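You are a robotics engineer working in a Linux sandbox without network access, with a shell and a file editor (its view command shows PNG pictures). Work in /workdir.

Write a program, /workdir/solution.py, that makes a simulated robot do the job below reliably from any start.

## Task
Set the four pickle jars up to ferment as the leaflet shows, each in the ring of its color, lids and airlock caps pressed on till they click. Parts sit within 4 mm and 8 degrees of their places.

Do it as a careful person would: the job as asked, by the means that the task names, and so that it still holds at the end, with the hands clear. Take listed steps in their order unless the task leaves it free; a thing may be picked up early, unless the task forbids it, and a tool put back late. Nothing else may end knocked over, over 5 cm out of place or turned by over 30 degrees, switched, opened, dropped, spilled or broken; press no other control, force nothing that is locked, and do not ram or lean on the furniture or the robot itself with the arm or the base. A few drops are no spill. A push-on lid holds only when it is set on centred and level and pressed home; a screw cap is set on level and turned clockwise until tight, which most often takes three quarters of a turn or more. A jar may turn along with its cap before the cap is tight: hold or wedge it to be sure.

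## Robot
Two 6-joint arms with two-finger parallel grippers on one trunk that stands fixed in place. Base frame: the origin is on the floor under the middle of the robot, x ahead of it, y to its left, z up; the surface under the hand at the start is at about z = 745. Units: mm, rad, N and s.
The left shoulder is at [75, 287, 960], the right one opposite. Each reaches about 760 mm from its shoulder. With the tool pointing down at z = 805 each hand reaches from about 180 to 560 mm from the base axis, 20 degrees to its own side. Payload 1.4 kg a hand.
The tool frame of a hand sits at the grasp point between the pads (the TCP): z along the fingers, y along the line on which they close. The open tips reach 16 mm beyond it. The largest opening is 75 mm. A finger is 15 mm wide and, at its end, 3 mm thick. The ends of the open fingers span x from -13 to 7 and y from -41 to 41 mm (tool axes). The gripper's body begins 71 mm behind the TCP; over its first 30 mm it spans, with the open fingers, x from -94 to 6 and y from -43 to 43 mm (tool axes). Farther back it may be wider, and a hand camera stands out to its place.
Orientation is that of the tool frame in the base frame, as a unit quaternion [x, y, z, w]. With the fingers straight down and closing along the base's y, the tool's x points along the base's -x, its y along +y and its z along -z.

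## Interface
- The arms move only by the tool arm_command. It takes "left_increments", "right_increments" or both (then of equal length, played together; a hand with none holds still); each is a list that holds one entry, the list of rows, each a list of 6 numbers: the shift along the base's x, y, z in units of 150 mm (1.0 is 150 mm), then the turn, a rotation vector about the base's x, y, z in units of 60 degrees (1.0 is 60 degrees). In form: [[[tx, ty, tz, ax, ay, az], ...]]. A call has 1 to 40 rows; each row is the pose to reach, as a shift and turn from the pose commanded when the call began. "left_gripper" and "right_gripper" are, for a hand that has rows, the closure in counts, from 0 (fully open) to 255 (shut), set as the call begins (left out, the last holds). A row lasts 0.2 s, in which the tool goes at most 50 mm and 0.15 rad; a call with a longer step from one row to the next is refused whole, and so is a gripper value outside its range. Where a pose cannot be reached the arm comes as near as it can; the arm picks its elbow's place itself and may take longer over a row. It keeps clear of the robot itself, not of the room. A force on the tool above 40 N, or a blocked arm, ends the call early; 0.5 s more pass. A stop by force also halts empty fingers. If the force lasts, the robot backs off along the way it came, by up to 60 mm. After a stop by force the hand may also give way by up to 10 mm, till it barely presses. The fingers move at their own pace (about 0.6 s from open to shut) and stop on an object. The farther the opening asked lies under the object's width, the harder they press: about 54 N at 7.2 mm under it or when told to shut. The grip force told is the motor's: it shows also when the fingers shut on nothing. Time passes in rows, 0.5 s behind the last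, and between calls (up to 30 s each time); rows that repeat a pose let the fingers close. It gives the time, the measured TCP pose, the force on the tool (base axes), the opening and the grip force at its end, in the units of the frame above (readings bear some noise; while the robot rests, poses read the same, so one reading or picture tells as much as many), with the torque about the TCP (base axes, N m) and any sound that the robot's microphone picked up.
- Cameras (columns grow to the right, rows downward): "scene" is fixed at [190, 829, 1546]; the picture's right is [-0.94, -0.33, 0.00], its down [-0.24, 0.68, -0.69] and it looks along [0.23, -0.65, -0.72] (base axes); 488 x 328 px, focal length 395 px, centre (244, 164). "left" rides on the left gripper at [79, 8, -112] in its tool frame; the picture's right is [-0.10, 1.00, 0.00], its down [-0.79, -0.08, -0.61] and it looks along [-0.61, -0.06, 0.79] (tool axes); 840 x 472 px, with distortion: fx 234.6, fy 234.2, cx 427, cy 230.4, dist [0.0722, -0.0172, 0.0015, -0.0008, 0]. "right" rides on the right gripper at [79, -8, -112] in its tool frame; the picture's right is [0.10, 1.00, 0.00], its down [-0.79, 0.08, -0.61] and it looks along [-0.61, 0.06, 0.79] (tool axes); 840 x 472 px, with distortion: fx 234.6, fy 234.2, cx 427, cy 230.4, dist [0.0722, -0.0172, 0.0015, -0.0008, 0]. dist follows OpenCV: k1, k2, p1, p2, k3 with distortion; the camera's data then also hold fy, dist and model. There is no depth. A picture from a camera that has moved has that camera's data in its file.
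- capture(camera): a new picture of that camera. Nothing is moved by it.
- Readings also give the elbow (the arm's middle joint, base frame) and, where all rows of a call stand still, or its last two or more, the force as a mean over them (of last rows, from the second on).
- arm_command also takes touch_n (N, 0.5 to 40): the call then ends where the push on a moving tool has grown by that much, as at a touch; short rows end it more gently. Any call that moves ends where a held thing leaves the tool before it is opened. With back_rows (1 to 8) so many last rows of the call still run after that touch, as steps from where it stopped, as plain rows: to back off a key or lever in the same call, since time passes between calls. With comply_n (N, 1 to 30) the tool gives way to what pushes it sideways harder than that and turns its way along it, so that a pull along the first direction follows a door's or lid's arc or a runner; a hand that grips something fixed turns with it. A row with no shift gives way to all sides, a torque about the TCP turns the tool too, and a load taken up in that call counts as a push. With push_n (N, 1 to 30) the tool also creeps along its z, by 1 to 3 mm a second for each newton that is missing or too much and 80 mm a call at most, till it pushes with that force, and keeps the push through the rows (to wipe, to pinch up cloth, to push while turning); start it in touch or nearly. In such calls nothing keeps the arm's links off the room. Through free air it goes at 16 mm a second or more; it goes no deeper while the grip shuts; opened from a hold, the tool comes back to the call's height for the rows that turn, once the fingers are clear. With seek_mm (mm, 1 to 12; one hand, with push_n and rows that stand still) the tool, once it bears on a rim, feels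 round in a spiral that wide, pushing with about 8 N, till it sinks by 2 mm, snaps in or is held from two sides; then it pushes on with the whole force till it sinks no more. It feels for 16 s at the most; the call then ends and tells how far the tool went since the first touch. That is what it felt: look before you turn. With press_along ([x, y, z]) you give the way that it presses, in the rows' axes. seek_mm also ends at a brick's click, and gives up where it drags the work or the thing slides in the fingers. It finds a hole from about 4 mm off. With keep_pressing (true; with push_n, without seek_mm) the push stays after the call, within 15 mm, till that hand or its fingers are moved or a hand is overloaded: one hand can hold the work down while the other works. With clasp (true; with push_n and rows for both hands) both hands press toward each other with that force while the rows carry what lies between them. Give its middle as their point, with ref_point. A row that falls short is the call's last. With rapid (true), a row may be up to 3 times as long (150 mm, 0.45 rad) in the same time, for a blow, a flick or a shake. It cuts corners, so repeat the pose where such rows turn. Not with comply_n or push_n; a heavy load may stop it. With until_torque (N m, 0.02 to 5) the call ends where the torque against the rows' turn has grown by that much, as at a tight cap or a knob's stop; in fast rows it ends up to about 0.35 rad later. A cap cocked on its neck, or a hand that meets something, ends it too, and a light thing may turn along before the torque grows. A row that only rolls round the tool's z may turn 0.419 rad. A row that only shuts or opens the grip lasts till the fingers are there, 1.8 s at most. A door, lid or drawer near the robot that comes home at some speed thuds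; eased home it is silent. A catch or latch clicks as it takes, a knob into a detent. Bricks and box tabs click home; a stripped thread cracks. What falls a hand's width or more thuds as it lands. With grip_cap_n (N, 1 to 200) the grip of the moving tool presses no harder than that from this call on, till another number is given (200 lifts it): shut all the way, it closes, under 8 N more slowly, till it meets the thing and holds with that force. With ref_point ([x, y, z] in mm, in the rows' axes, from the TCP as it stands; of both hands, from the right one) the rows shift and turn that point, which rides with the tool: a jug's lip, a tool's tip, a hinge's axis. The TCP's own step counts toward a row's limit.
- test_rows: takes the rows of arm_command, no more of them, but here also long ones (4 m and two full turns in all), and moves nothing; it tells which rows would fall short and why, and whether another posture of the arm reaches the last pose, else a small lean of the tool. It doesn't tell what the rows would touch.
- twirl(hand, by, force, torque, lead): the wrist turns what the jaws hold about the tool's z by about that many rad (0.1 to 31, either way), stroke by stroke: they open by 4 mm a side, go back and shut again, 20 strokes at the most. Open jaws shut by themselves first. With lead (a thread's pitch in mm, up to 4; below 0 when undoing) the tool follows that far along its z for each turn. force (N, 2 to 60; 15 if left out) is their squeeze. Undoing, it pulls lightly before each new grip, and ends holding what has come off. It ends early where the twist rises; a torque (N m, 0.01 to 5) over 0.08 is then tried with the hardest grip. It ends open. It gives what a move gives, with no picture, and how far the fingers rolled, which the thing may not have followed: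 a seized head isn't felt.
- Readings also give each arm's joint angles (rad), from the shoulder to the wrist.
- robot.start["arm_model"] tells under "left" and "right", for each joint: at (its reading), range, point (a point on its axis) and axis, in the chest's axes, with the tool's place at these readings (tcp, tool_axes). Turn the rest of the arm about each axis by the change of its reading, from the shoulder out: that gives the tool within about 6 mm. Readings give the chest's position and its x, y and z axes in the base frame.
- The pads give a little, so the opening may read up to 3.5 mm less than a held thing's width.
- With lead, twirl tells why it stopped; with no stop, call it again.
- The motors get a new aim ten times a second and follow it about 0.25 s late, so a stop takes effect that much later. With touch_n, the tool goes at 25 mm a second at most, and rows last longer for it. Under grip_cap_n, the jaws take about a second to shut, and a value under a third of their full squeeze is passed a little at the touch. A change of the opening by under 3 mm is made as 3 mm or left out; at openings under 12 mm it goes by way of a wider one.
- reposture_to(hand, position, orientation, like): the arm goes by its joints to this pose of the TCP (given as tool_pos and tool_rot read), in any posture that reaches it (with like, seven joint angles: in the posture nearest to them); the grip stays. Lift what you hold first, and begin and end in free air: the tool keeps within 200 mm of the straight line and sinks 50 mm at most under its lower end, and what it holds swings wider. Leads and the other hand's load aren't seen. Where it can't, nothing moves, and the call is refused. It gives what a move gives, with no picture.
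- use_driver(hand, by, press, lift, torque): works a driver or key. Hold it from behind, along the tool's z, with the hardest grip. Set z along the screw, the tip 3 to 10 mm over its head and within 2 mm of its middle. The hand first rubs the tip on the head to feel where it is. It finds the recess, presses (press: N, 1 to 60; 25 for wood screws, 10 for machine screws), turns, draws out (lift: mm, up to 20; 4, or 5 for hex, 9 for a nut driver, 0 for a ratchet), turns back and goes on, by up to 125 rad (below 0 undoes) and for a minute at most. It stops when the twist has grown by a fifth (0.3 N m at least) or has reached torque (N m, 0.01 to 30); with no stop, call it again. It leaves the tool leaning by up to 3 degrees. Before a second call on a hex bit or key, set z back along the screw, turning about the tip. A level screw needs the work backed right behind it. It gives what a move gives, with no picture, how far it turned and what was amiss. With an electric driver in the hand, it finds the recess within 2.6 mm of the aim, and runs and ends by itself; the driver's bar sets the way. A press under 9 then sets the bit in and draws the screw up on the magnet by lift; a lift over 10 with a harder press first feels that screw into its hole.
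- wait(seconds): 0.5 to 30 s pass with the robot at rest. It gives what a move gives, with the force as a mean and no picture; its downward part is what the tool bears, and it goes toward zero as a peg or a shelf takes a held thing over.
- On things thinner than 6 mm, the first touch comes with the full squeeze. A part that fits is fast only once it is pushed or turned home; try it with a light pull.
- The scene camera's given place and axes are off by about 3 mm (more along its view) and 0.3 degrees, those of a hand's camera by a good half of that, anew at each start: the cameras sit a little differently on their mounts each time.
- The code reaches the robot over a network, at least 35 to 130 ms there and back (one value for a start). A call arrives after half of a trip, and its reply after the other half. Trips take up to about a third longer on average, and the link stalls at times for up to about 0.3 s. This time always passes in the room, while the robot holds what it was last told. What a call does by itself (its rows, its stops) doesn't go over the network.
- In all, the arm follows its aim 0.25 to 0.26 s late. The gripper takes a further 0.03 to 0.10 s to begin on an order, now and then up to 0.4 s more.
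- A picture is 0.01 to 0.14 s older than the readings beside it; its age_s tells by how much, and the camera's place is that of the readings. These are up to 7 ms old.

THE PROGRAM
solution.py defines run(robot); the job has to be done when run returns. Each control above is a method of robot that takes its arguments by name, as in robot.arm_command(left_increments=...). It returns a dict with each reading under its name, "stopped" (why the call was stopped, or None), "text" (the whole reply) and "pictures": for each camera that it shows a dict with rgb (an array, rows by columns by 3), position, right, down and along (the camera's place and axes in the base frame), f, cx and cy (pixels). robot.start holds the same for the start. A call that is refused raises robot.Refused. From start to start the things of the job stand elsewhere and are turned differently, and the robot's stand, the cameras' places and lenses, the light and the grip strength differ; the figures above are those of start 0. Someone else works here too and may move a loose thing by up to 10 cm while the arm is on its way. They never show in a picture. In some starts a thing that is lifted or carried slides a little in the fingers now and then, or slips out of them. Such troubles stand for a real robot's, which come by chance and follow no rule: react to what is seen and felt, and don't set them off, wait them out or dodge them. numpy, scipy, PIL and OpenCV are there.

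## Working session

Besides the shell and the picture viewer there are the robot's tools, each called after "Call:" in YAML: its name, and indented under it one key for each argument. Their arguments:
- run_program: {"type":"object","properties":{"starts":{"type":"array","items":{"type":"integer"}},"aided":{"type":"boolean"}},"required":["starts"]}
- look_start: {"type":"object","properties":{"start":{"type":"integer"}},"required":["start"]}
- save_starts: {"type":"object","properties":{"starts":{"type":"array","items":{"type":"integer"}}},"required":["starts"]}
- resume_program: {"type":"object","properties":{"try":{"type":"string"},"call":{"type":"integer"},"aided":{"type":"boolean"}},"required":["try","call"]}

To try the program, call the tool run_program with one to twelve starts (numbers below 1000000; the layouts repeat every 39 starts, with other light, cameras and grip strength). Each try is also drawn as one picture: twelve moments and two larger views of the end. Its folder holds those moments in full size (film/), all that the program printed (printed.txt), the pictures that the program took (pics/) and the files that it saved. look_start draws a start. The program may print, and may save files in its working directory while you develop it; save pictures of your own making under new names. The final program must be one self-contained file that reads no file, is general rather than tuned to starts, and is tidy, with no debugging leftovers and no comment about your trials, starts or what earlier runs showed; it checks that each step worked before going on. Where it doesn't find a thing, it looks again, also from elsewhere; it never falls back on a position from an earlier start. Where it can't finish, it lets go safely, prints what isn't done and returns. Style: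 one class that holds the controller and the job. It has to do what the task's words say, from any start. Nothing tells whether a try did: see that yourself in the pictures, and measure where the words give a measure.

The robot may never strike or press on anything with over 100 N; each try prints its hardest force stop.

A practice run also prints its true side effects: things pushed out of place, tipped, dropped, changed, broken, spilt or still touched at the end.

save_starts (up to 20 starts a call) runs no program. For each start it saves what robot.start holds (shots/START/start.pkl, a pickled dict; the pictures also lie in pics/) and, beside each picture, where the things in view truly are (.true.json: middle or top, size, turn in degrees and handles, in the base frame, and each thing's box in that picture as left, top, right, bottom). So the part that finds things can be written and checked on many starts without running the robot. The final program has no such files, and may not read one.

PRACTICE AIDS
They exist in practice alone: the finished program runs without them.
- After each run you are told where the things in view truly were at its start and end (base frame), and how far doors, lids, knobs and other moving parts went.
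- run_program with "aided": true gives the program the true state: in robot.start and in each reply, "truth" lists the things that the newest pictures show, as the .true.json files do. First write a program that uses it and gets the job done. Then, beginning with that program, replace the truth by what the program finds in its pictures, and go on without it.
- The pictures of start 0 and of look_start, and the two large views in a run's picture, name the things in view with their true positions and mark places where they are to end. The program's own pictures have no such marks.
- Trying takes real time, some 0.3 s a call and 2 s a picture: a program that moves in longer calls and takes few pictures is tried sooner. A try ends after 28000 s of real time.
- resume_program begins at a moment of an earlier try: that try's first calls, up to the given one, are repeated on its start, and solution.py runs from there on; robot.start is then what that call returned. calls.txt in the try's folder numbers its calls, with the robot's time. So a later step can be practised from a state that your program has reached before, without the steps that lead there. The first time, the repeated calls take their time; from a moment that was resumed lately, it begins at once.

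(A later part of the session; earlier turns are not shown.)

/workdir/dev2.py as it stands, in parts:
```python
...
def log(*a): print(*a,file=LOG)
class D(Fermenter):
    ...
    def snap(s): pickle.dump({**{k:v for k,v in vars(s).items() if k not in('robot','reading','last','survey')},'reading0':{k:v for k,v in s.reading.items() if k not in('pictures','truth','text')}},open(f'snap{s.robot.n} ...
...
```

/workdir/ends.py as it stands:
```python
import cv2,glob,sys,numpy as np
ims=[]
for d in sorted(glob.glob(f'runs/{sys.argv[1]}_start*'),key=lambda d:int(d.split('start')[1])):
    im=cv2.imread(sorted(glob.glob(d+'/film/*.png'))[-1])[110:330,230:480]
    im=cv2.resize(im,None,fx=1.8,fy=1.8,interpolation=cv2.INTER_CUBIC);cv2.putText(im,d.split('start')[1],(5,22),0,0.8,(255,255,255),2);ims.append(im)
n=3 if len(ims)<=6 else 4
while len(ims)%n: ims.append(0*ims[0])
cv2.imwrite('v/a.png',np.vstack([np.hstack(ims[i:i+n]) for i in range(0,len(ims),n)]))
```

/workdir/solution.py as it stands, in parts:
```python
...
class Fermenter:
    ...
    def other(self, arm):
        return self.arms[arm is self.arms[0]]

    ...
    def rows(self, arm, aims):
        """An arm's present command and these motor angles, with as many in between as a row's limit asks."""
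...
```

```bash
cd /workdir && cat src/75_look* src/80_job* 
```

```text
    # ---- looking

    def look_round(self):
        """Pictures of the table by the free hands, from above all that may stand there."""
        lift = max([0] + [part.p[2] + part.shape.height - 860 for stack in self.stacks.values() for part in stack])
        fixtures, views = self.fixtures, []
        self.fixtures = fixtures + [obstacle([box((150, 900), (-900, 900), (700, 880 + lift))])]
        try:
            for arm in sorted(self.arms, key=lambda arm: -self.tool(arm)[0][2]):
                self.travel(arm, REST, None if arm.part else WIDEST)
            for arm in (arm for arm in self.arms if not arm.part):
                lookouts = LOOKOUTS + min(self.setbacks, 2) * self.random.normal(0, [8, 12, 0, 4, 0, 0], LOOKOUTS.shape)
                for lookout in lookouts * [1, SIDE[arm.hand], 1, SIDE[arm.hand], 1, SIDE[arm.hand]]:
                    q = inverse(arm.hand, lookout[:3] + lift * UP, tool_down(*np.radians(lookout[3:])))
                    if joint_room(q) > 0.04 and clearance(arm, q[None], WIDEST, self.obstacles(arm))[0] > 10:
                        self.travel(arm, q)
                        views.append(self.capture(arm))
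                self.travel(arm, REST)
        finally:
            self.fixtures = fixtures
        return views

    def learn_room(self, views):
        """Calibrates arms and cameras, and finds the table with the caddy, the boards and the leaflet."""
        calibration = calibrate(views)
        if len(calibration.points) < 60 or calibration.miss > 0.6:
            raise Setback("the pictures do not fit together")
        for arm in self.arms:
            own = [view for view in views if view.hand == arm.hand]
            arm.error, arm.balance = calibration.errors[arm.hand], arm.balance * white_balance(own)
        for view in views:
            view.smooth = smoothed(view.rgb, self.arms[view.hand == "right"].balance)
            mask_hands(view)
        caddy, wood = find_caddy(views), tint_maps(views, TABLE)["table"]
        if not caddy:
            raise Setback("the caddy is not to be seen")
        top = find_table(wood)
        self.caddy, self.boards = caddy, find_boards(views, top)
        anchor([caddy] + self.boards, views, None, calibration)
        self.leaflet, covered = find_leaflet(wood, top & (ground_heights([caddy] + self.boards) == TABLE))
        self.things, self.area = [caddy], top & ~covered
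        self.find_missing(views)
        anchor(self.things + self.boards, views, self.heights(), calibration)
        self.grounds = [TABLE_TOP] + [obstacle([WIDER_PLANK], board.p, board.r) for board in self.boards]
        self.fixtures = [*BODY, self.leaflet] + [obstacle(SOCKETS, board.p, board.r)
                                                 for board in self.boards if board.kind == "rack"]
        if self.missing():
            raise Setback("not all the parts are to be seen")

    def heights(self):
        return ground_heights(self.boards + [thing for thing in self.things if thing.seated])

    def missing(self):
        """How many parts of each kind and tint are not known, or much in doubt."""
        sure = [thing for thing in self.things if thing.seated or thing.doubts < 2]
        wanted = [(kind, tint, count - sum(thing.kind == kind and thing.tint == tint for thing in sure))
                  for kind, tint, count in KIT]
        return [each for each in wanted if each[2] > 0]

    def find_missing(self, views):
        self.things += find_parts(self.missing(), views, self.area, self.leaflet, self.heights(),
                                  self.things + self.boards)

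    def review(self, views):
        """Brings the caddy, the stacks and the loose parts up to date with new pictures."""
        known = [thing for thing in self.things + self.boards if all(thing is not arm.part for arm in self.arms)]
        for _ in range(2):
            adjust(known, [spread_of(thing, 0.1, 0.1, 0.001) for thing in known], views, [])
        caddy, found = copy_of(self.caddy), find_caddy(views)
        share = refit(caddy, views, [thing for thing in self.things if thing is not self.caddy], (1.5, 0.5, 0.01))
        self.move_caddy(found if found and support(all_marks(found, views, 1, []))[0] > share + 0.08 else caddy)
        for colour, stack in self.stacks.items():
            while stack and not self.sits_well(stack[-1], colour, nearest_views(views, middle(stack[-1]), 9)):
                self.forget(stack.pop())
        if self.holder():
            return
        for part in [thing for thing in self.things if not thing.seated]:
            near, old = nearest_views(views, middle(part), 9), copy_of(part)
            rate(settle(part, near, self.things, [(1.5, 1, 0.04)]), near, self.things)
            if part.score < 0.8 * old.score or apart(part, old)[0] > 3:
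                self.forget(part)
        for kind in PARTS:
            for goal in self.goals(kind):
                self.look_at_place(goal, nearest_views(views, middle(goal), 9))
        self.find_missing(views)

    def move_caddy(self, pose):
        for part in itertools.chain(*self.stacks.values()):
            part.p = np.r_[(pose.p + pose.r @ self.caddy.r.T @ (part.p - self.caddy.p))[:2], part.p[2]]
        move_to(self.caddy, pose)

    def look_at_place(self, goal, views):
        """Finds a part that has come to lie in or on an open place."""
        for kind, tint, _ in self.missing():
            if kind == goal.kind and (kind != "jar" or tint == goal.colour):
                part = thing_at(kind, goal.p, tint=tint)
                share = refit(part, views, self.things, (2, 2, 0.06))
                if rate(part, views, [self.caddy]).match > 0.25 and share > faintest(part) + 0.04:
                    self.things.append(part)
                    if kind in ("jar", "weight") and in_place(part, goal):
                        self.seat(part, goal)

    def forget(self, part):
        self.things = [thing for thing in self.things if thing is not part]

    def sits_well(self, part, colour, views):
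        """Whether the top part of a stack is in its place: it is, unless the views clearly tell otherwise."""
        goal = self.goal(part.kind, colour)
        share = refit(part, views, self.things, (1.5, 1.5, 0.03))
        if share > faintest(part) and in_place(part, goal):
            part.p, part.r = np.r_[middle(part)[:2], goal.p[2]], np.eye(3)
            return True
        move_to(part, goal)
        unclear = share < faintest(part) + 0.1 and not part.doubts
        return (unclear or part.kind in CLICKING) and rate(part, views, []).match > 0.2

    def watch(self, arm, place, anew=False):
        """Has the other hand's camera look at a part's place from the side; anew, from somewhere else."""
        observer, target = self.other(arm), place.goal.p + UP * (GAPS[place.goal.kind] - 12)
        q, eyes = viewpoints(observer, target, (200, 240, 290, 350))
        sight, beside = eyes - target, unit((place.p + place.r @ CAMERA - target)[:2])
        cost = (3 * (unit(sight[:, :2]) @ beside)**2 + norm(sight) / 120 + 4 * (unit(sight)[:, 2] - 0.4)**2
                + posture_cost(q) / 2)
        change = np.abs(q - self.angles(observer)).max(1)
        cost += (change < 0.3) + self.random.uniform(0, 0.5, len(q)) if anew else 0.4 * (change > 0.05)
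        still = [thing for thing in self.things if thing is not arm.part]
        stroke = angles_at(arm, place, [0, 35, 70])
        pressed = stroke[0] + FORCES[place.goal.kind] * sag(arm.hand, stroke[0])
        obstacles = [each for angles in stroke for each in arm_obstacles(arm, angles, WIDEST)]
        obstacles += still + self.fixtures + self.grounds + arm_obstacles(arm, pressed, WIDEST, ["keep-out"])
        solids = [placed(drum_solids(thing.shape.blocks), thing.p, thing.r) for thing in still
                  if thing.kind in PARTS and 30 < norm((thing.p - target)[:2]) < 250]
        solids.append(placed(loft_solids(hand_lofts(arm.hand, arm.grip.width), 2), place.p + UP * 20, place.r))
        best, solids, rim = None, np.concatenate(solids), SPINS[::4, :, 0] * place.goal.shape.radius
        points = np.vstack([target + rim + UP * height for height in (-25, -10, 5, 20)])
        for k in np.argsort(cost)[:300]:
            if best is not None and cost[k] > cost[best]:
                break
            if clearance(observer, q[k:k + 1], WIDEST, obstacles, limit=30.0)[0] > 29:
                cost[k] += 6 * blocked(eyes[k], points, solids).mean()
                best = k if best is None or cost[k] < cost[best] else best
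        if best is not None and change[best] > 0.05:
            self.travel(observer, q[best], WIDEST)

    def sight_part(self, arm, part):
        """Looks at a part that a hand is about to take, and at the things round it."""
        giver, old = self.holder(), copy_of(part)
        views = [self.capture(each) for each in (arm, giver) if each]
        spread = (2, 2, 0.05) if giver else (2, 0.4, 0.015)
        share = refit(part, views, self.things, spread)
        adjust([part], [spread_of(part, *spread)], views, self.things, None if giver else [old])
        if giver:
            self.note_grip(giver, part, giver.grip)
        elif share < faintest(part) or apart(part, old)[0] > 3.5 or is_gone(part, views[0], self.things):
            move_to(part, old)
            self.doubt(part)
        for thing in self.things:
            if not (giver or thing.seated or thing is part) and norm(thing.p - part.p) < 200 and is_gone(
                    thing, views[0], self.things):
                self.doubt(thing)
        return apart(part, old)

    def find_load(self, arm, views, others, spread):
        """Fits a held part; where it shows poorly, it may have slid and swung between the pads since it was taken."""
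        part, (p, axes), held = arm.part, self.tool(arm), self.in_hand(arm, arm.first_grip)
        share, sound = refit(part, views, others, spread), self.grips_well(arm, arm.grip)
        if sound and share > faintest(part) + 0.08:
            return
        others = [other for other in others if other is not part]
        least = max(share + 0.03, 0.47 if len(views) > 1 else 0.55) if sound else 0
        pinch, down = p + 12 * axes[:, 2], unit(axes[:, 1] * axes[2, 1] - UP)
        for slide, swing in itertools.product(np.arange(0, part.shape.height / 2, 8), np.arange(-7, 8) * 0.2):
            r = rot(swing * axes[:, 1])
            pose = copy_of(held, p=pinch + r @ (held.p + slide * down - pinch), r=r @ held.r)
            share = refit(pose, views, others, (2, 2, 0.06)) - (0.07 if sound and (slide or swing) else 0)
            if share > least:
                least = share
                move_to(part, pose)

    def check_load(self, arm):
        """Looks whether a part that was just lifted has shifted much in the fingers."""
        held = copy_of(arm.part)
        self.find_load(arm, [self.capture(arm)], self.things, (1, 1, 0.02))
        if (apart(arm.part, held) > [6, 0.15]).any():
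            self.note_grip(arm, arm.part, arm.grip)
        else:
            move_to(arm.part, held)

    def doubt(self, thing):
        """Calls for a new look round, unless one has already found the thing unmoved."""
        thing.doubts += 1
        if thing.doubts < 2:
            raise Setback(f"the {thing.kind} does not show where it was")

    def sight_load(self, arm, goal):
        """Measures the held part and what it is to sit on with both cameras, and renews the goal."""
        part, views = arm.part, [self.capture(each) for each in (arm, self.other(arm))]
        base = copy_of(goal.base, shape=VENTED_LID if part.kind == "cap" else goal.base.shape)
        level, others = thing_at(base.kind, base.p), [thing for thing in self.things if thing is not goal.base]
        spreads = (1.5, 1.5, 0.02 if part.kind in SMALL else 0.035), (1.5, 0.5, 0.008)
        refit(part, views[:1], others + [base], (1.5, 1.5, 0.01))
        settle(base, views[:1], others, spreads[1:])
        register(views[1], [base, part], others + [base])
        self.find_load(arm, views, others + [base], spreads[0])
        if refit(base, views, others, spreads[1]) < 0.4 or norm(base.p - level.p) > 6:
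            move_to(base, goal.base)
            self.doubt(goal.base)
        adjust([part, base], [spread_of(thing, *spread) for thing, spread in zip((part, base), spreads)],
               views, others, [part, level])
        if base.kind == "caddy":
            self.move_caddy(base)
        for each in self.stacks[goal.colour]:
            each.p = np.r_[(base.p + base.r[:, 2] * SEATS[part.kind])[:2], each.p[2]]
        move_to(goal, self.goal(part.kind, goal.colour))
        self.note_grip(arm, part, arm.grip)

    # ---- planning

    def loose(self, kind):
        return [thing for thing in self.things if thing.kind == kind and not thing.seated]

    def goals(self, kind):
        """The open places for a kind of part, those farthest from the arm that fetches them first."""
        goals = [self.goal(kind, colour) for colour, stack in self.stacks.items() if len(stack) == PARTS.index(kind)]
        side = "left" if sum(part.p[1] - self.caddy.p[1] for part in self.loose(kind)) > 0 else "right"
        return sorted(goals, key=lambda goal: -norm(goal.p - arm_base(side)))

    def goal(self, kind, colour):
        """A part as it is to sit on a stack, and the thing that it sits on."""
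        base = self.caddy if kind == "jar" else self.stacks[colour][BASES[kind]]
        at = RING_PLACES[colour] if kind == "jar" else (0, 0)
        return thing_at(kind, base.p + base.r @ [*at, SEATS[kind]], colour=colour, base=base)

    def suits(self, part, goal):
        return part.kind == goal.kind and (part.kind != "jar" or part.tint == goal.colour)

    def picking(self, arm, part, grip, brush):
        """The stance for taking a part; with brush, the hand may touch other loose parts."""
        near = [thing for thing in self.things if thing is not part and (thing.seated or not brush)]
        pick = stance(arm, part, grip, grip.wide, self.grounds, near + self.fixtures)
        return pick and copy_of(pick, cost=pick.cost + part.doubts)

    def plan(self, goal, brush):
        """How to get a part to a goal: the pick (None for a held part), the hand-over if any, and the place."""
        holder = self.holder()
        parts = [part for part in ([holder.part] if holder else self.loose(goal.kind)) if self.suits(part, goal)]
        still = [thing for thing in self.things if not (holder and thing is holder.part)] + self.fixtures
        if not parts:
            return None
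        place = holder and placing(holder, goal, holder.grip, self.grounds, still, -1.0)
        if place:
            return Record(pick=None, meeting=None, place=place)
        places = self.ranked(placing(arm, goal, grip, self.grounds, still)
                             for arm in self.arms if arm is not holder for grip in grips(goal.kind))
        best = None
        for place in [] if holder else places:
            if best and place.cost + 0.3 > best.cost:
                break
            for pick in self.ranked(self.picking(place.arm, part, place.grip, brush) for part in parts)[:1]:
                if not best or pick.cost + place.cost < best.cost:
                    best = Record(pick=pick, meeting=None, place=place, cost=pick.cost + place.cost)
        if best:
            return best
        picks = [Record(arm=holder, grip=holder.grip, cost=0)] if holder else self.ranked(
            self.picking(arm, part, grip, brush) for arm in self.arms for part in parts for grip in grips(goal.kind))
        pairs = [(pick, place) for pick in picks[:30] for place in places if pick.arm is not place.arm]
        for pick, place in sorted(pairs, key=lambda pair: pair[0].cost + pair[0].grip.cost / 4 + pair[1].cost)[:400]:
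            poses = meeting(pick, place, still + self.grounds, 4 if holder else 7)
            if poses:
                return Record(pick=None if holder else pick, meeting=poses, place=place)
        return None

    def ranked(self, stances):
        """The stances that there are, the cheapest first; after setbacks, chance varies the choice."""
        stances = [each for each in stances if each]
        for each in stances:
            each.cost += self.random.uniform(0, 0.6 * self.setbacks)
        return sorted(stances, key=lambda each: each.cost)
```

```bash
cd /workdir && cat src/85_act* src/99_run* src/00_head*; cat runs/036_start1011/printed.txt; echo ----; cat runs/036_start1033/printed.txt
```

```text
    # ---- handling

    def fetch(self, arm, part, grip, pose):
        """Takes a part from where it lies, or from the other hand unless it has shifted in there."""
        giver = self.holder()
        ahead = (rim_points(part.kind) @ part.r.T + part.p - pose.p - 16 * pose.r[:, 2]) @ pose.way
        clear = np.clip(ahead.max() + 10, 30 if giver else 0, 50)
        self.travel(arm, angles_at(arm, pose, clear + APPROACH), grip.wide)
        for _ in range(3):
            self.hover(arm, pose, clear)
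            change = self.sight_part(arm, part)
            pose = gripping(part, grip, pose)
            if giver and (change > [5, 0.14]).any():
                self.rise(arm, 40, pose.way)
                return
            if change[0] < 1.5 and norm(np.cross(self.tool(arm)[0] - pose.p, pose.way)) < 2:
                break
        self.descend(arm, pose, clear, 0)
        for most in (7, 4, 3):
            if 1.5 < (self.tool(arm)[0] - pose.p) @ pose.way < most:
                self.send(arm, [arm.aim + self.shortfall(arm, angles_at(arm, pose, 0))])
        self.send(arm, [arm.aim], 0)
        if not self.grips_well(arm, grip):
            part.doubts += 1
            self.let_go(arm, grip.wide, pose.way)
            raise Setback(f"the fingers have missed the {part.kind}")
        self.note_grip(arm, part, grip)
        part.doubts, arm.first_grip, arm.taken_at = 0, arm.grip, self.setbacks
        if giver:
            self.let_go(giver, giver.grip.wide, -self.tool(giver)[1][:, 2])
        else:
            self.rise(arm, 55, pose.way)
            self.check_load(arm)

    def hand_over(self, giver, grip, poses):
        taker = self.other(giver)
        self.travel(giver, angles_at(giver, poses[0], 0))
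        self.fetch(taker, giver.part, grip, gripping(giver.part, grip, poses[1]))

    def deliver(self, arm, place):
        """Lines the held part up over its place and sets it in, unless it has shifted in the hand."""
        part, goal, gap, pose = arm.part, place.goal, GAPS[arm.part.kind] - place.drop, place
        self.travel(arm, angles_at(arm, place, gap + APPROACH))
        self.watch(arm, place)
        hovered, aside = None, np.zeros(3)
        for attempt in range(14):
            self.sight_load(arm, goal)
            pose = gripping(thing_at(part.kind, goal.p + aside + place.drop * UP), arm.grip, pose)
            shifted = norm(pose.p - place.p) > 7 or norm(rotvec(pose.r @ place.r.T)) > 0.12
            if shifted or not self.grips_well(arm, arm.grip):
                return
            lined_up = (norm((part.p - goal.p - aside)[:2]) < min(0.6 + 0.2 * attempt, 2)
                        and angle_between(part.r[:, 2], UP) < min(0.022 + 0.005 * attempt, 0.045))
            if not (hovered and lined_up):
                self.hover(arm, pose, gap)
                hovered = pose
            elif self.insert(arm, turned_like(hovered, pose, arm.grip), goal, place.drop):
                self.seat(part, goal)
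                self.let_go(arm, arm.grip.loose)
                if not self.sits_well(part, goal.colour, [self.capture(each) for each in self.arms]):
                    raise Setback(f"the {part.kind} does not show in its place")
                self.setbacks = 0
                return
            else:
                self.rise(arm, goal.p[2] + GAPS[part.kind] + APPROACH - part.p[2])
                self.watch(arm, place, anew=True)
                hovered, aside = None, self.random.normal(0, [0.6, 0.6, 0])
        raise Setback(f"the {part.kind} does not go into its place")

    def insert(self, arm, pose, goal, drop):
        """Lowers the held part into its place and presses it home; tells whether it got there.

        It goes on only once it is past the rim, as the soft arm drags sideways what stops it.
        """
        part, gap, self.sounds = arm.part, GAPS[arm.part.kind], []
        entered = goal.p[2] + gap - ENTRY + 3.5
        self.descend(arm, pose, gap - drop, gap - drop - ENTRY)
        for force in NUDGES[part.kind]:
            if part.p[2] > entered and norm((part.p - goal.p)[:2]) < 4.5:
                self.push(arm, force)
        if part.p[2] > entered:
            return False
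        try:
            self.descend(arm, pose, gap - drop - ENTRY, -2)
            for force in PUSHES[part.kind]:
                if not self.clicked() and abs(part.p[2] - goal.p[2]) < (6 if force > 10 else 12):
                    self.push(arm, force)
        except Setback:
            if not (arm.part and self.is_home(part, goal)):
                raise
        return self.is_home(part, goal)

    def clicked(self):
        return any("snap" in sound for sound in self.sounds)

    def is_home(self, part, goal):
        if part.kind in CLICKING:
            return self.clicked()
        return -12 < part.p[2] - goal.p[2] < {"jar": 3.5, "weight": 17, "airlock": 5.5}[part.kind]

    def push(self, arm, force):
        """One stroke down and back that ends in about this force (N), or in as much as the robot permits."""
        q = self.angles(arm)
        for share in np.linspace(1, 0.3, 8):
            lead = share * force * sag(arm.hand, q)
            peak = q + lead + self.friction(arm, q) * np.tanh(lead / 0.02)
            stroke = [*np.linspace(arm.aim, peak, 4)[1:], peak, peak, *np.linspace(peak, arm.aim, 3)[1:]]
            if self.permits(arm, stroke):
                self.send(arm, stroke)
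                return

    def seat(self, part, goal):
        move_to(part, goal)
        part.seated, part.doubts, goal.base.doubts = True, 0, 0
        self.stacks[goal.colour].append(part)

    def put_down(self, arm):
        """Sets the held part down on a free and level place near by."""
        part, still, heights, base = arm.part, self.obstacles(arm), self.heights(), arm_base(arm.hand)
        level = ndimage.minimum_filter(heights * self.area, 29) == ndimage.maximum_filter(heights, 29)
        spots = np.dstack([GRID, heights])[level][::7]
        spots = spots[np.min([distance(spots + 20 * UP, thing) for thing in still], 0) > 55]
        spots = spots[np.argsort(norm(spots - base - [330, 0, -200]) + norm(spots - part.p) / 2)[:150:10]]
        for drop, tilt in itertools.product((0, 6, 15, 30), (0, np.pi / 2, -np.pi / 2, np.pi)):
            for spot in spots:
                r = turn(2, np.arctan2(*(spot - base)[1::-1])) @ turn(1, tilt)
                lying = thing_at(part.kind, spot + UP * (drop - (rim_points(part.kind) @ r[2]).min()), r)
                pose = stance(arm, lying, arm.grip, arm.grip.loose, self.grounds, still, 0.0)
                if pose:
                    self.travel(arm, angles_at(arm, pose, 12 + APPROACH))
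                    self.hover(arm, pose, 12)
                    self.descend(arm, pose, 12, -3)
                    self.let_go(arm, arm.grip.loose, pose.way)
                    return
        raise Setback(f"there is no room to put the {part.kind} down")

    # ---- the job

    def step(self, kind):
        """Takes one part of a kind a stage further: into a hand, into the other hand or into its place."""
        for arm in self.arms:
            if arm.adrift:
                self.travel(arm, REST)
        holder = self.holder()
        plans = (self.plan(goal, brush) for brush in (False, True) for goal in self.goals(kind))
        plan = next((plan for plan in plans if plan), None)
        if holder and not (plan and self.grips_well(holder, holder.grip) and self.setbacks < holder.taken_at + 2):
            self.put_down(holder)
            raise Setback(f"the {kind} has to be taken anew")
        if not plan:
            for part in self.loose(kind):
                part.doubts += 1
            raise Setback(f"no {kind} is to be seen within reach")
        if plan.pick:
            self.fetch(plan.pick.arm, plan.pick.part, plan.pick.grip, plan.pick)
        elif plan.meeting:
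            self.hand_over(holder, plan.place.grip, plan.meeting)
        else:
            self.deliver(holder, plan.place)

    def withdraw(self):
        """Gets the hands clear of whatever they were doing."""
        if all(arm.part for arm in self.arms):
            self.let_go(self.arms[0], self.arms[0].grip.wide, -self.tool(self.arms[0])[1][:, 2])
        for arm in self.arms:
            if self.tool(arm)[0][2] < 950 and self.caddy:
                self.rise(arm, 70)

    def survey(self):
        self.withdraw()
        views = self.look_round()
        self.review(views) if self.caddy else self.learn_room(views)

    def run(self):
        """Works through the kinds of part in the leaflet's order, and looks round again after each setback."""
        informed = False
        for _ in range(160):
            try:
                if not informed:
                    self.survey()
                    informed = True
                done = min(map(len, self.stacks.values()))
                if done == len(PARTS):
                    break
                self.step(PARTS[done])
            except self.troubles as trouble:
                print("Setback:", trouble)
                informed, self.setbacks = False, self.setbacks + 1
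                if self.setbacks > 7:
                    break
        self.finish()

    def finish(self):
        """Lets go of what is still held, moves both hands clear and says what is not done."""
        for action in [self.withdraw] + [functools.partial(self.park, arm) for arm in self.arms]:
            try:
                action()
            except self.troubles as trouble:
                print("Setback:", trouble)
        for colour, stack in self.stacks.items():
            if len(stack) < len(PARTS):
                print(f"Not done in the {colour} ring:", ", ".join(PARTS[len(stack):]))

    def park(self, arm):
        if arm.part:
            self.put_down(arm)
        self.travel(arm, REST)


def run(robot):
    Fermenter(robot).run()
"""Sets up the fermenting kit: jars into their rings, then weights, lids, airlocks and caps.

Lengths are in mm and angles in rad. A pose is a pair (position, rotation matrix). Every part is a
body of revolution, placed by the middle of its underside (foot) and the direction of its axis.
"""
import contextlib
import functools
import itertools
from types import SimpleNamespace as Record

import cv2
import numpy as np
from scipy import linalg, ndimage, sparse
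from scipy.spatial.transform import Rotation

Setback: the jar does not show where it was
Setback: the weight has to be taken anew
Setback: the airlock does not show where it was
Setback: the right arm has no free way
Setback: the right arm has no free way
----
Setback: the lid has slipped out of the right hand
Setback: the right arm has no free way
```

```bash
cd /workdir && sed -n 770,790p runs/036_start1011/calls.txt | cut -c1-300; echo ...; sed -n 675,695p runs/036_start1033/calls.txt | cut -c1-300; ls runs/036_start1011; cat dev2.py | head -80
```

```text
770 1198.7 s capture
771 1199.0 s test_rows
772 1203.6 s arm_command
773 1210.4 s test_rows
774 1214.0 s arm_command
775 1218.0 s arm_command
776 1218.1 s capture
777 1221.8 s arm_command
778 1223.2 s arm_command
779 1223.3 s test_rows
780 1225.7 s arm_command
781 1225.8 s capture
782 1227.9 s test_rows
783 1228.2 s test_rows
784 1228.3 s test_rows
785 1228.4 s test_rows
786 1228.5 s test_rows
787 1228.7 s test_rows
788 1228.9 s test_rows
789 1229.0 s test_rows
790 1229.1 s test_rows
...
675 1054.7 s capture
676 1059.1 s arm_command
677 1059.2 s capture
678 1062.8 s arm_command
679 1063.6 s arm_command
680 1065.0 s arm_command
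681 1065.1 s test_rows
682 1067.6 s arm_command
683 1067.7 s capture
684 1067.8 s test_rows
685 1070.6 s arm_command
686 1070.8 s test_rows
687 1070.9 s test_rows
688 1071.0 s test_rows
689 1071.1 s test_rows
690 1071.2 s test_rows
691 1071.3 s test_rows
692 1071.4 s test_rows
693 1071.5 s test_rows
694 1071.5 s test_rows
695 1071.7 s test_rows
calls.txt
film
film.png
pics
printed.txt
solution.py
# dev harness: logs + snapshots round the real program
import core,pickle,time,sys,os,traceback,copy
from core import *
np.set_printoptions(precision=1,suppress=True,linewidth=200)
lean=lambda g:np.degrees(np.arctan2(np.sign(g.r[:,2]@-np.cross(g.r[:,1],UP)*-1)*np.hypot(*g.r[:2,2]),-g.r[2,2]))
class R:
    def __init__(s,r,n=0): s.r=r;s.n=n;s.start=r.start;s.Refused=r.Refused;s.truth=None
    def __getattr__(s,k):
        f=getattr(s.r,k)
        def g(**a):
            x=f(**a);s.n+=1
            if x.get('truth'): s.truth=x['truth']
            return x
        return g
LOG=open('log.txt','w',buffering=1)
def log(*a): print(*a,file=LOG)
class D(Fermenter):
    def send(s,arm,aims,opening=None,**k):
        if s.drop_at is not None and arm.part and len(aims)>3:
            n=max(1,int(len(aims)*s.drop_at));s.drop_at=None;super().send(arm,aims[:n]);log('    FORCED DROP at',middle(arm.part))
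            super().send(arm,[arm.aim]*2,min(75,s.opening(arm)+12));super().send(arm,[arm.aim],0);aims=aims[n:]
        try: super().send(arm,aims,opening,**k)
        finally:
            ex={k:v for k,v in s.reading.items() if not k.startswith(('left','right','chest')) and k not in('text','truth','pictures','time_s','stops so far') and not k.startswith('stopped in') and v}
            if ex: log('    EXTRA',s.robot.n,ex)
            if s.pressing: log('      push%d z%+.1f F'%(s.force,arm.part.p[2]-s.pressing.p[2] if arm.part else 0),np.array(s.reading[arm.hand+'_ft_force']),'xy',(arm.part.p-s.pressing.p)[:2] if arm.part else 0,'tilt %.1f'%np.degrees(np.arccos(arm.part.r[2,2])) if arm.part else '')
    pressing=None;last=();hv=0
    def capture(s,arm):
        v=super().capture(arm);v.n=s.robot.n;s.last=(list(s.last)+[v])[-2:];return v
    def dump(s,name,**k):
        def sv(v): return {**{a:b for a,b in vars(v).items() if a not in('rgb','smooth','free','arms')},'png':cv2.imencode('.png',v.smooth,[16,1])[1],'free':cv2.imencode('.png',v.free)[1]}
        k['views']=[sv(v) for v in k['views']];k['truth']=s.robot.truth;pickle.dump(k,open(name+'.pkl','wb'))
    def learn_room(s,views):
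        super().learn_room(views);s.dump(f'survey{s.robot.n}',views=views,things=s.things,boards=s.boards,area=s.area);s.listing()
    def review(s,views):
        old=copy.deepcopy(s.things);super().review(views);s.dump(f'survey{s.robot.n}',views=views,things=s.things,old=old,boards=s.boards,area=s.area);s.listing()
    def listing(s):
        log('WORLD',s.robot.n,'n',len(s.things)-1,'caddy',s.caddy.p,[len(x) for x in s.stacks.values()],' '.join(f"{t.kind[0]}({middle(t)[0]:.0f},{middle(t)[1]:.0f},{middle(t)[2]:.0f};{np.degrees(np.arccos(t.r[2,2])):.0f}|{t.match*100:.0f}/{t.support*100:.0f})" for t in s.things if not t.seated))
    def snap(s): pickle.dump({**{k:v for k,v in vars(s).items() if k not in('robot','reading','last','survey')},'reading0':{k:v for k,v in s.reading.items() if k not in('pictures','truth','text')}},open(f'snap{s.robot.n}.pkl','wb'))
    def step(s,kind):
        s.snap()
        super().step(kind)
    def survey(s):
        s.snap()
        log(s.robot.n,'SURVEY',sys.exc_info()[1] or '');super().survey()
    def fetch(s,arm,part,grip,pose):
        log(s.robot.n,'TAKE' if s.holder() else 'FETCH',part.kind,arm.hand,middle(part),'tilt %.0f lean %.0f w%d h%.0f gap %.1f'%(np.degrees(np.arccos(min(1,part.r[2,2]))),lean(grip),grip.width,grip.p[2],getattr(pose,'gap',0)),'t=%.0f cpu=%.0f'%(s.reading['time_s'],time.process_time()))
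        super().fetch(arm,part,grip,pose);log('    width',s.opening(arm),'grip',arm.grip.p-grip.p if arm.part else None)
    drop_at=None;drops={}
    def deliver(s,arm,place):
        key=(arm.part.kind,sum(len(x)>PARTS.index(arm.part.kind) for x in s.stacks.values()))
        if key in s.drops: s.drop_at=s.drops.pop(key)
        log(s.robot.n,'DELIVER',arm.part.kind,place.goal.colour,arm.hand,'lean %.0f drop %d gap %.1f'%(lean(arm.grip),place.drop,place.gap));super().deliver(arm,place)
    def hover(s,arm,pose,h):
        super().hover(arm,pose,h);s.hv=s.tool(arm)[0]-pose.p-h*pose.way
    def descend(s,arm,pose,top,stop):
        super().descend(arm,pose,top,stop)
        if not s.pressing: log('    down miss',s.tool(arm)[0]-pose.p,'F',np.array(s.reading[arm.hand+'_ft_force']),'trim',arm.trim[s.trim_index(arm)]*1000,arm.sense.astype(int))
    def sight_part(s,arm,part):
        old=copy.deepcopy(s.things);o=Record(**vars(part));SH.clear()
        try: return super().sight_part(arm,part)
        finally: log('    sight',s.robot.n,middle(part)-middle(o),'%.1fdeg'%np.degrees(apart(part,o)[1]),SH,'hv',s.hv);s.dump(f'sight{s.robot.n}',views=s.last[-2 if s.holder() else -1:],old=old,things=s.things,focus=[part])
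    def sight_load(s,arm,goal):
        old=copy.deepcopy(s.things);part=arm.part;o=Record(**vars(part));g=goal.p;SH.clear()
        try: super().sight_load(arm,goal)
        finally: log('    load',s.robot.n,middle(part)-middle(o),'%.1fdeg'%np.degrees(apart(part,o)[1]),'goal',goal.p-g,'off',part.p-goal.p,'tilt %.1f'%np.degrees(np.arccos(part.r[2,2])),SH if len(SH)<3 else (SH[0],max(SH[1:-1]),SH[-1]),s.err(part,goal.base),'hv',s.hv);s.dump(f'sight{s.robot.n}',views=s.last,old=old,things=s.things,focus=[part,goal.base])
    def err(s,*things):
        if not s.robot.truth: return ''
        A=np.array([t['centre'] for t in s.robot.truth]);N=[t['name'] for t in s.robot.truth];E=[]
        for t in things:
            d=norm(A-middle(t))+1000*np.array([not n.endswith(t.kind) for n in N])
            if d.min()>25: return '?'
            E.append(middle(t)-A[d.argmin()])
        return 'ERR '+str(E[0]-E[1])
    def sits_well(s,part,colour,views):
        SH.clear();g=s.goal(part.kind,colour);ok=super().sits_well(part,colour,views);log('    sits',s.robot.n,ok,SH,FIT[0]-middle(g),'%.1fdeg'%FIT[1])
        if len(views)==2: s.dump(f'sight{s.robot.n}',views=views,things=s.things,focus=[part])
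        return ok
    def check_load(s,arm):
        old=copy.deepcopy(s.things);part=arm.part;o=Record(**vars(part));SH.clear();super().check_load(arm)
```

```bash
cd /workdir && sed -n 80,200p dev2.py; cat stub.py; cat build.py; grep -l "REFUS\|permit" runs/03[345]*/log.txt | head; grep -h -i "refus\|permit" runs/03[345]*/log.txt | cut -c1-260 | head -30
```

```text
        old=copy.deepcopy(s.things);part=arm.part;o=Record(**vars(part));SH.clear();super().check_load(arm)
        log('    lift',s.robot.n,middle(part)-middle(o),'%.1fdeg'%np.degrees(apart(part,o)[1]),SH[:1],max(SH),len(SH));s.dump(f'sight{s.robot.n}',views=s.last[-1:],old=old,things=s.things,focus=[part])
    def push(s,arm,force):
        s.force=force
        try: super().push(arm,force)
        finally: s.force=0
    force=0
    def insert(s,arm,pose,goal,drop):
        s.pressing=goal
        try: ok=super().insert(arm,pose,goal,drop);log('    pressed',ok);return ok
        finally: s.pressing=None
    def put_down(s,arm): log(s.robot.n,'PUT DOWN');super().put_down(arm)
VERBOSE=0;SH=[];FIT=[0,0];_refit=core.refit
def refit(t,*a):
    r=_refit(t,*a);SH.append(int(r*100));FIT[:]=middle(t),np.degrees(np.arccos(min(t.r[2,2],1)));return r
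core.refit=refit
def both(*a): print(*a);log('!!',*a)
core.print=both
def go(robot,snap=None,cls=D,drops=()):
    f=cls(R(robot));start=int(os.getcwd().split('start')[-1]);rs=np.random.default_rng(start)
    if start in drops: f.drops={(k,int(rs.integers(4))):rs.choice([0,0,0.3,0.5,0.7]) for k in PARTS};log('DROPS',f.drops)
    if snap:
        run,n=snap;vars(f).update(pickle.load(open(f'/workdir/runs/{run}/snap{n}.pkl','rb')));f.robot.n=n
        sv=f.survey;first=[1]
        f.survey=lambda:(first.clear() if first else sv())
    try: f.run()
    except Exception: both(traceback.format_exc()[-900:])
    both('END',[len(x) for x in f.stacks.values()],'calls',f.robot.n,'t %.0f cpu %.0f'%(f.reading['time_s'],time.process_time()))
import sys
sys.path.insert(0,'/workdir')
import dev2
def run(robot): dev2.go(robot)
import glob,sys
parts=sorted(glob.glob('/workdir/src/*.py'))
txt=''.join(open(p).read() for p in parts)
open('/workdir/core.py','w').write(txt)
if 'final' in sys.argv: open('/workdir/solution.py','w').write(txt)
```

```bash
cd /workdir && cat src/10_geo*
```

```text
# ---------------------------------------------------------------------------------- geometry

TABLE, BOARD = 745.0, 755.0
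UP = np.array([0.0, 0.0, 1.0])
SIDE = {"left": 1, "right": -1}
Q_MIN = np.array([-2.583, -1.536, 0.45, -1.536, 0.035, -2.059])
Q_MAX = np.array([3.019, 2.059, 3.054, 1.536, 3.107, 2.059])
UPPER_ARM, FOREARM, WRIST_LINK = 264.0, np.array([245.0, 0.0, 60.0]), 74.0
WRIST_TO_TCP = np.array([44.0, 0.0, 166.3])


def copy_of(record, **changes):
    return Record(**{**vars(record), **changes})


def norm(v):
    return np.linalg.norm(v, axis=-1)


def unit(v):
    return np.asarray(v, float) / np.maximum(norm(v), 1e-9)[..., None]


def turn(axis, angle):
    """Rotation matrices about a coordinate axis (0, 1 or 2)."""
    i, j = (axis + 1) % 3, (axis + 2) % 3
    m = np.zeros(np.shape(angle) + (3, 3))
    m[..., axis, axis] = 1
    m[..., i, i] = m[..., j, j] = np.cos(angle)
    m[..., j, i] = np.sin(angle)
    m[..., i, j] = -m[..., j, i]
    return m


SPINS = turn(2, np.radians(np.arange(0, 360, 10)))


def rot(vector):
    return Rotation.from_rotvec(vector).as_matrix()


def rotvec(matrix):
    return Rotation.from_matrix(matrix).as_rotvec()


def apply(matrix, vector):
    return (matrix @ np.asarray(vector, float)[..., None])[..., 0]


def angle_between(a, b):
    return np.arctan2(norm(np.cross(a, b)), np.sum(a * b, axis=-1))


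def align(a, b):
    """The smallest rotation that takes direction a to direction b."""
    return rot(unit(np.cross(a, b) + [1e-12, 0, 0]) * angle_between(a, b))


def tool_down(yaw, pitch, bank=0.0):
    """The tool pointing down, then leaned toward the heading yaw by pitch and sideways by bank."""
    return turn(2, yaw) @ turn(1, -np.asarray(pitch)) @ turn(0, bank) @ np.diag([-1.0, 1.0, -1.0])


def arm_base(hand):
    return np.array([60.0, 300.0 * SIDE[hand], 960.0])


def chain(hand, q):
    """Shoulder, elbow, wrist pitch joint, wrist centre, TCP and tool rotation for joint angles."""
    side, q = SIDE[hand], np.asarray(q)
    r = turn(2, -side * q[..., 0])
    shoulder = arm_base(hand) + 20 * r[..., 0]
    r = r @ turn(1, q[..., 1])
    elbow = shoulder + UPPER_ARM * r[..., 2]
    r = r @ turn(1, q[..., 2] - np.pi / 2)
    knuckle = elbow + r @ FOREARM
    r = r @ turn(1, q[..., 3])
    wrist = knuckle + WRIST_LINK * r[..., 0]
    r = r @ turn(2, side * (q[..., 4] - np.pi / 2)) @ turn(0, -side * q[..., 5]) @ turn(1, np.pi / 2)
    return shoulder, elbow, knuckle, wrist, wrist + r @ WRIST_TO_TCP, r


def forward(hand, q):
    return chain(hand, q)[4:]


def inverse(hand, p, r):
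    """Joint angles for tool poses, elbow up; NaN where a pose is out of reach."""
    side, length = SIDE[hand], norm(FOREARM)
    w = p - r @ WRIST_TO_TCP - arm_base(hand)
    heading = np.arctan2(w[..., 1], w[..., 0])
    local = turn(2, -heading) @ r @ turn(1, -np.pi / 2)
    yaw = np.arcsin(np.clip(local[..., 1, 0], -1, 1))
    pitch = np.pi / 2 - np.arctan2(local[..., 0, 0], -local[..., 2, 0])
    rest = turn(2, -yaw) @ turn(1, -pitch) @ local
    roll = np.arctan2(rest[..., 2, 1], rest[..., 1, 1])
    out = np.hypot(w[..., 0], w[..., 1]) - 20 - WRIST_LINK * np.cos(pitch)
    up = w[..., 2] + WRIST_LINK * np.sin(pitch)
    cos = (out**2 + up**2 - UPPER_ARM**2 - length**2) / (2 * UPPER_ARM * length)
    bend = np.arccos(np.where(np.abs(cos) <= 1, cos, np.nan))
    shoulder = np.arctan2(out, up) - np.arctan2(length * np.sin(bend), UPPER_ARM + length * cos)
    elbow = bend + np.arctan2(FOREARM[2], FOREARM[0])
    return np.stack([-side * heading, shoulder, elbow, pitch - shoulder - elbow + np.pi / 2,
                     side * yaw + np.pi / 2, -side * roll], -1)


def joint_room(q):
    """The least distance of any joint from its limits; negative where there is no solution."""
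    return np.nan_to_num(np.minimum(q - Q_MIN, Q_MAX - q).min(-1), nan=-1.0)


def jacobian(hand, q):
    """Tool shift (mm) and turn (rad) for each radian of each joint."""
    p, r = forward(hand, q + np.vstack([np.zeros(6), 1e-5 * np.eye(6)]))
    return np.hstack([p[1:] - p[0], rotvec(r[1:] @ r[0].T)]).T / 1e-5


def project(view, points):
    """Pixels and depths of points in a hand camera's picture."""
    local = (points - view.position) @ view.rotation
    depth = np.maximum(local[..., 2], 1e-3)
    x, y = local[..., 0] / depth, local[..., 1] / depth
    k1, k2, p1, p2 = view.dist[:4]
    r2 = np.minimum(x * x + y * y, 3.9)
    radial = 1 + r2 * (k1 + k2 * r2)
    u = x * radial + 2 * p1 * x * y + p2 * (r2 + 2 * x * x)
    v = y * radial + p1 * (r2 + 2 * y * y) + 2 * p2 * x * y
    return np.stack([u, v], -1) * view.focal + view.centre, np.where(r2 < 3.9, local[..., 2], -1.0)


def unproject(view, pixels):
    """Normalised image coordinates of pixels."""
    matrix = np.array([[view.focal[0], 0, view.centre[0]], [0, view.focal[1], view.centre[1]], [0, 0, 1]])
    stop = (cv2.TERM_CRITERIA_COUNT, 30, 0)
    pixels = np.asarray(pixels, float).reshape(-1, 1, 2)
    return cv2.undistortPointsIter(pixels, matrix, view.dist, None, None, stop)[:, 0]
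```

```bash
cd /workdir && python3 - <<'E'
s=open('dev2.py').read()
s=s.replace("x=f(**a);s.n+=1","x=f(**a);s.n+=1;s.reply=x")
s=s.replace("    def put_down(s,arm): log(","""    nref=0
    def permits(s,arm,aims):
        ok=super().permits(arm,aims)
        if ok:
            if s.nref: log('    refusals in a row',s.nref)
            s.nref=0
        else:
            s.nref+=1
            if s.nref<4 or s.nref%40==0:
                log('    REFUSED',s.robot.n,arm.hand,'rows',len(s.rows(arm,aims))-1,'from',np.round(arm.aim,3).tolist(),'to',np.round(aims[-1],3).tolist(),'other',np.round(s.other(arm).aim,3).tolist(),s.robot.reply['text'][:500].replace('\\n',' | '))
                if s.nref==3: s.snap()
        return ok
    def put_down(s,arm): log(""")
open('dev2.py','w').write(s)
E
python3 build.py && cp stub.py solution.py; python3 ends.py 036; cat ends2.py
```

```text
import cv2,glob,sys,numpy as np
ims=[]
for k in sys.argv[2:]:
    d=f'runs/{sys.argv[1]}_start{k}'
    fs=sorted(glob.glob(d+'/pics/*.png'),key=lambda f:int(f.split('/')[-1].split('_')[0]))[-2:]
    r=np.hstack([cv2.rotate(cv2.imread(f),cv2.ROTATE_180)[60:472,90:750] for f in fs]);cv2.putText(r,k,(5,22),0,0.8,(255,255,255),2);ims.append(r)
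cv2.imwrite('v/a.png',np.vstack(ims))
```

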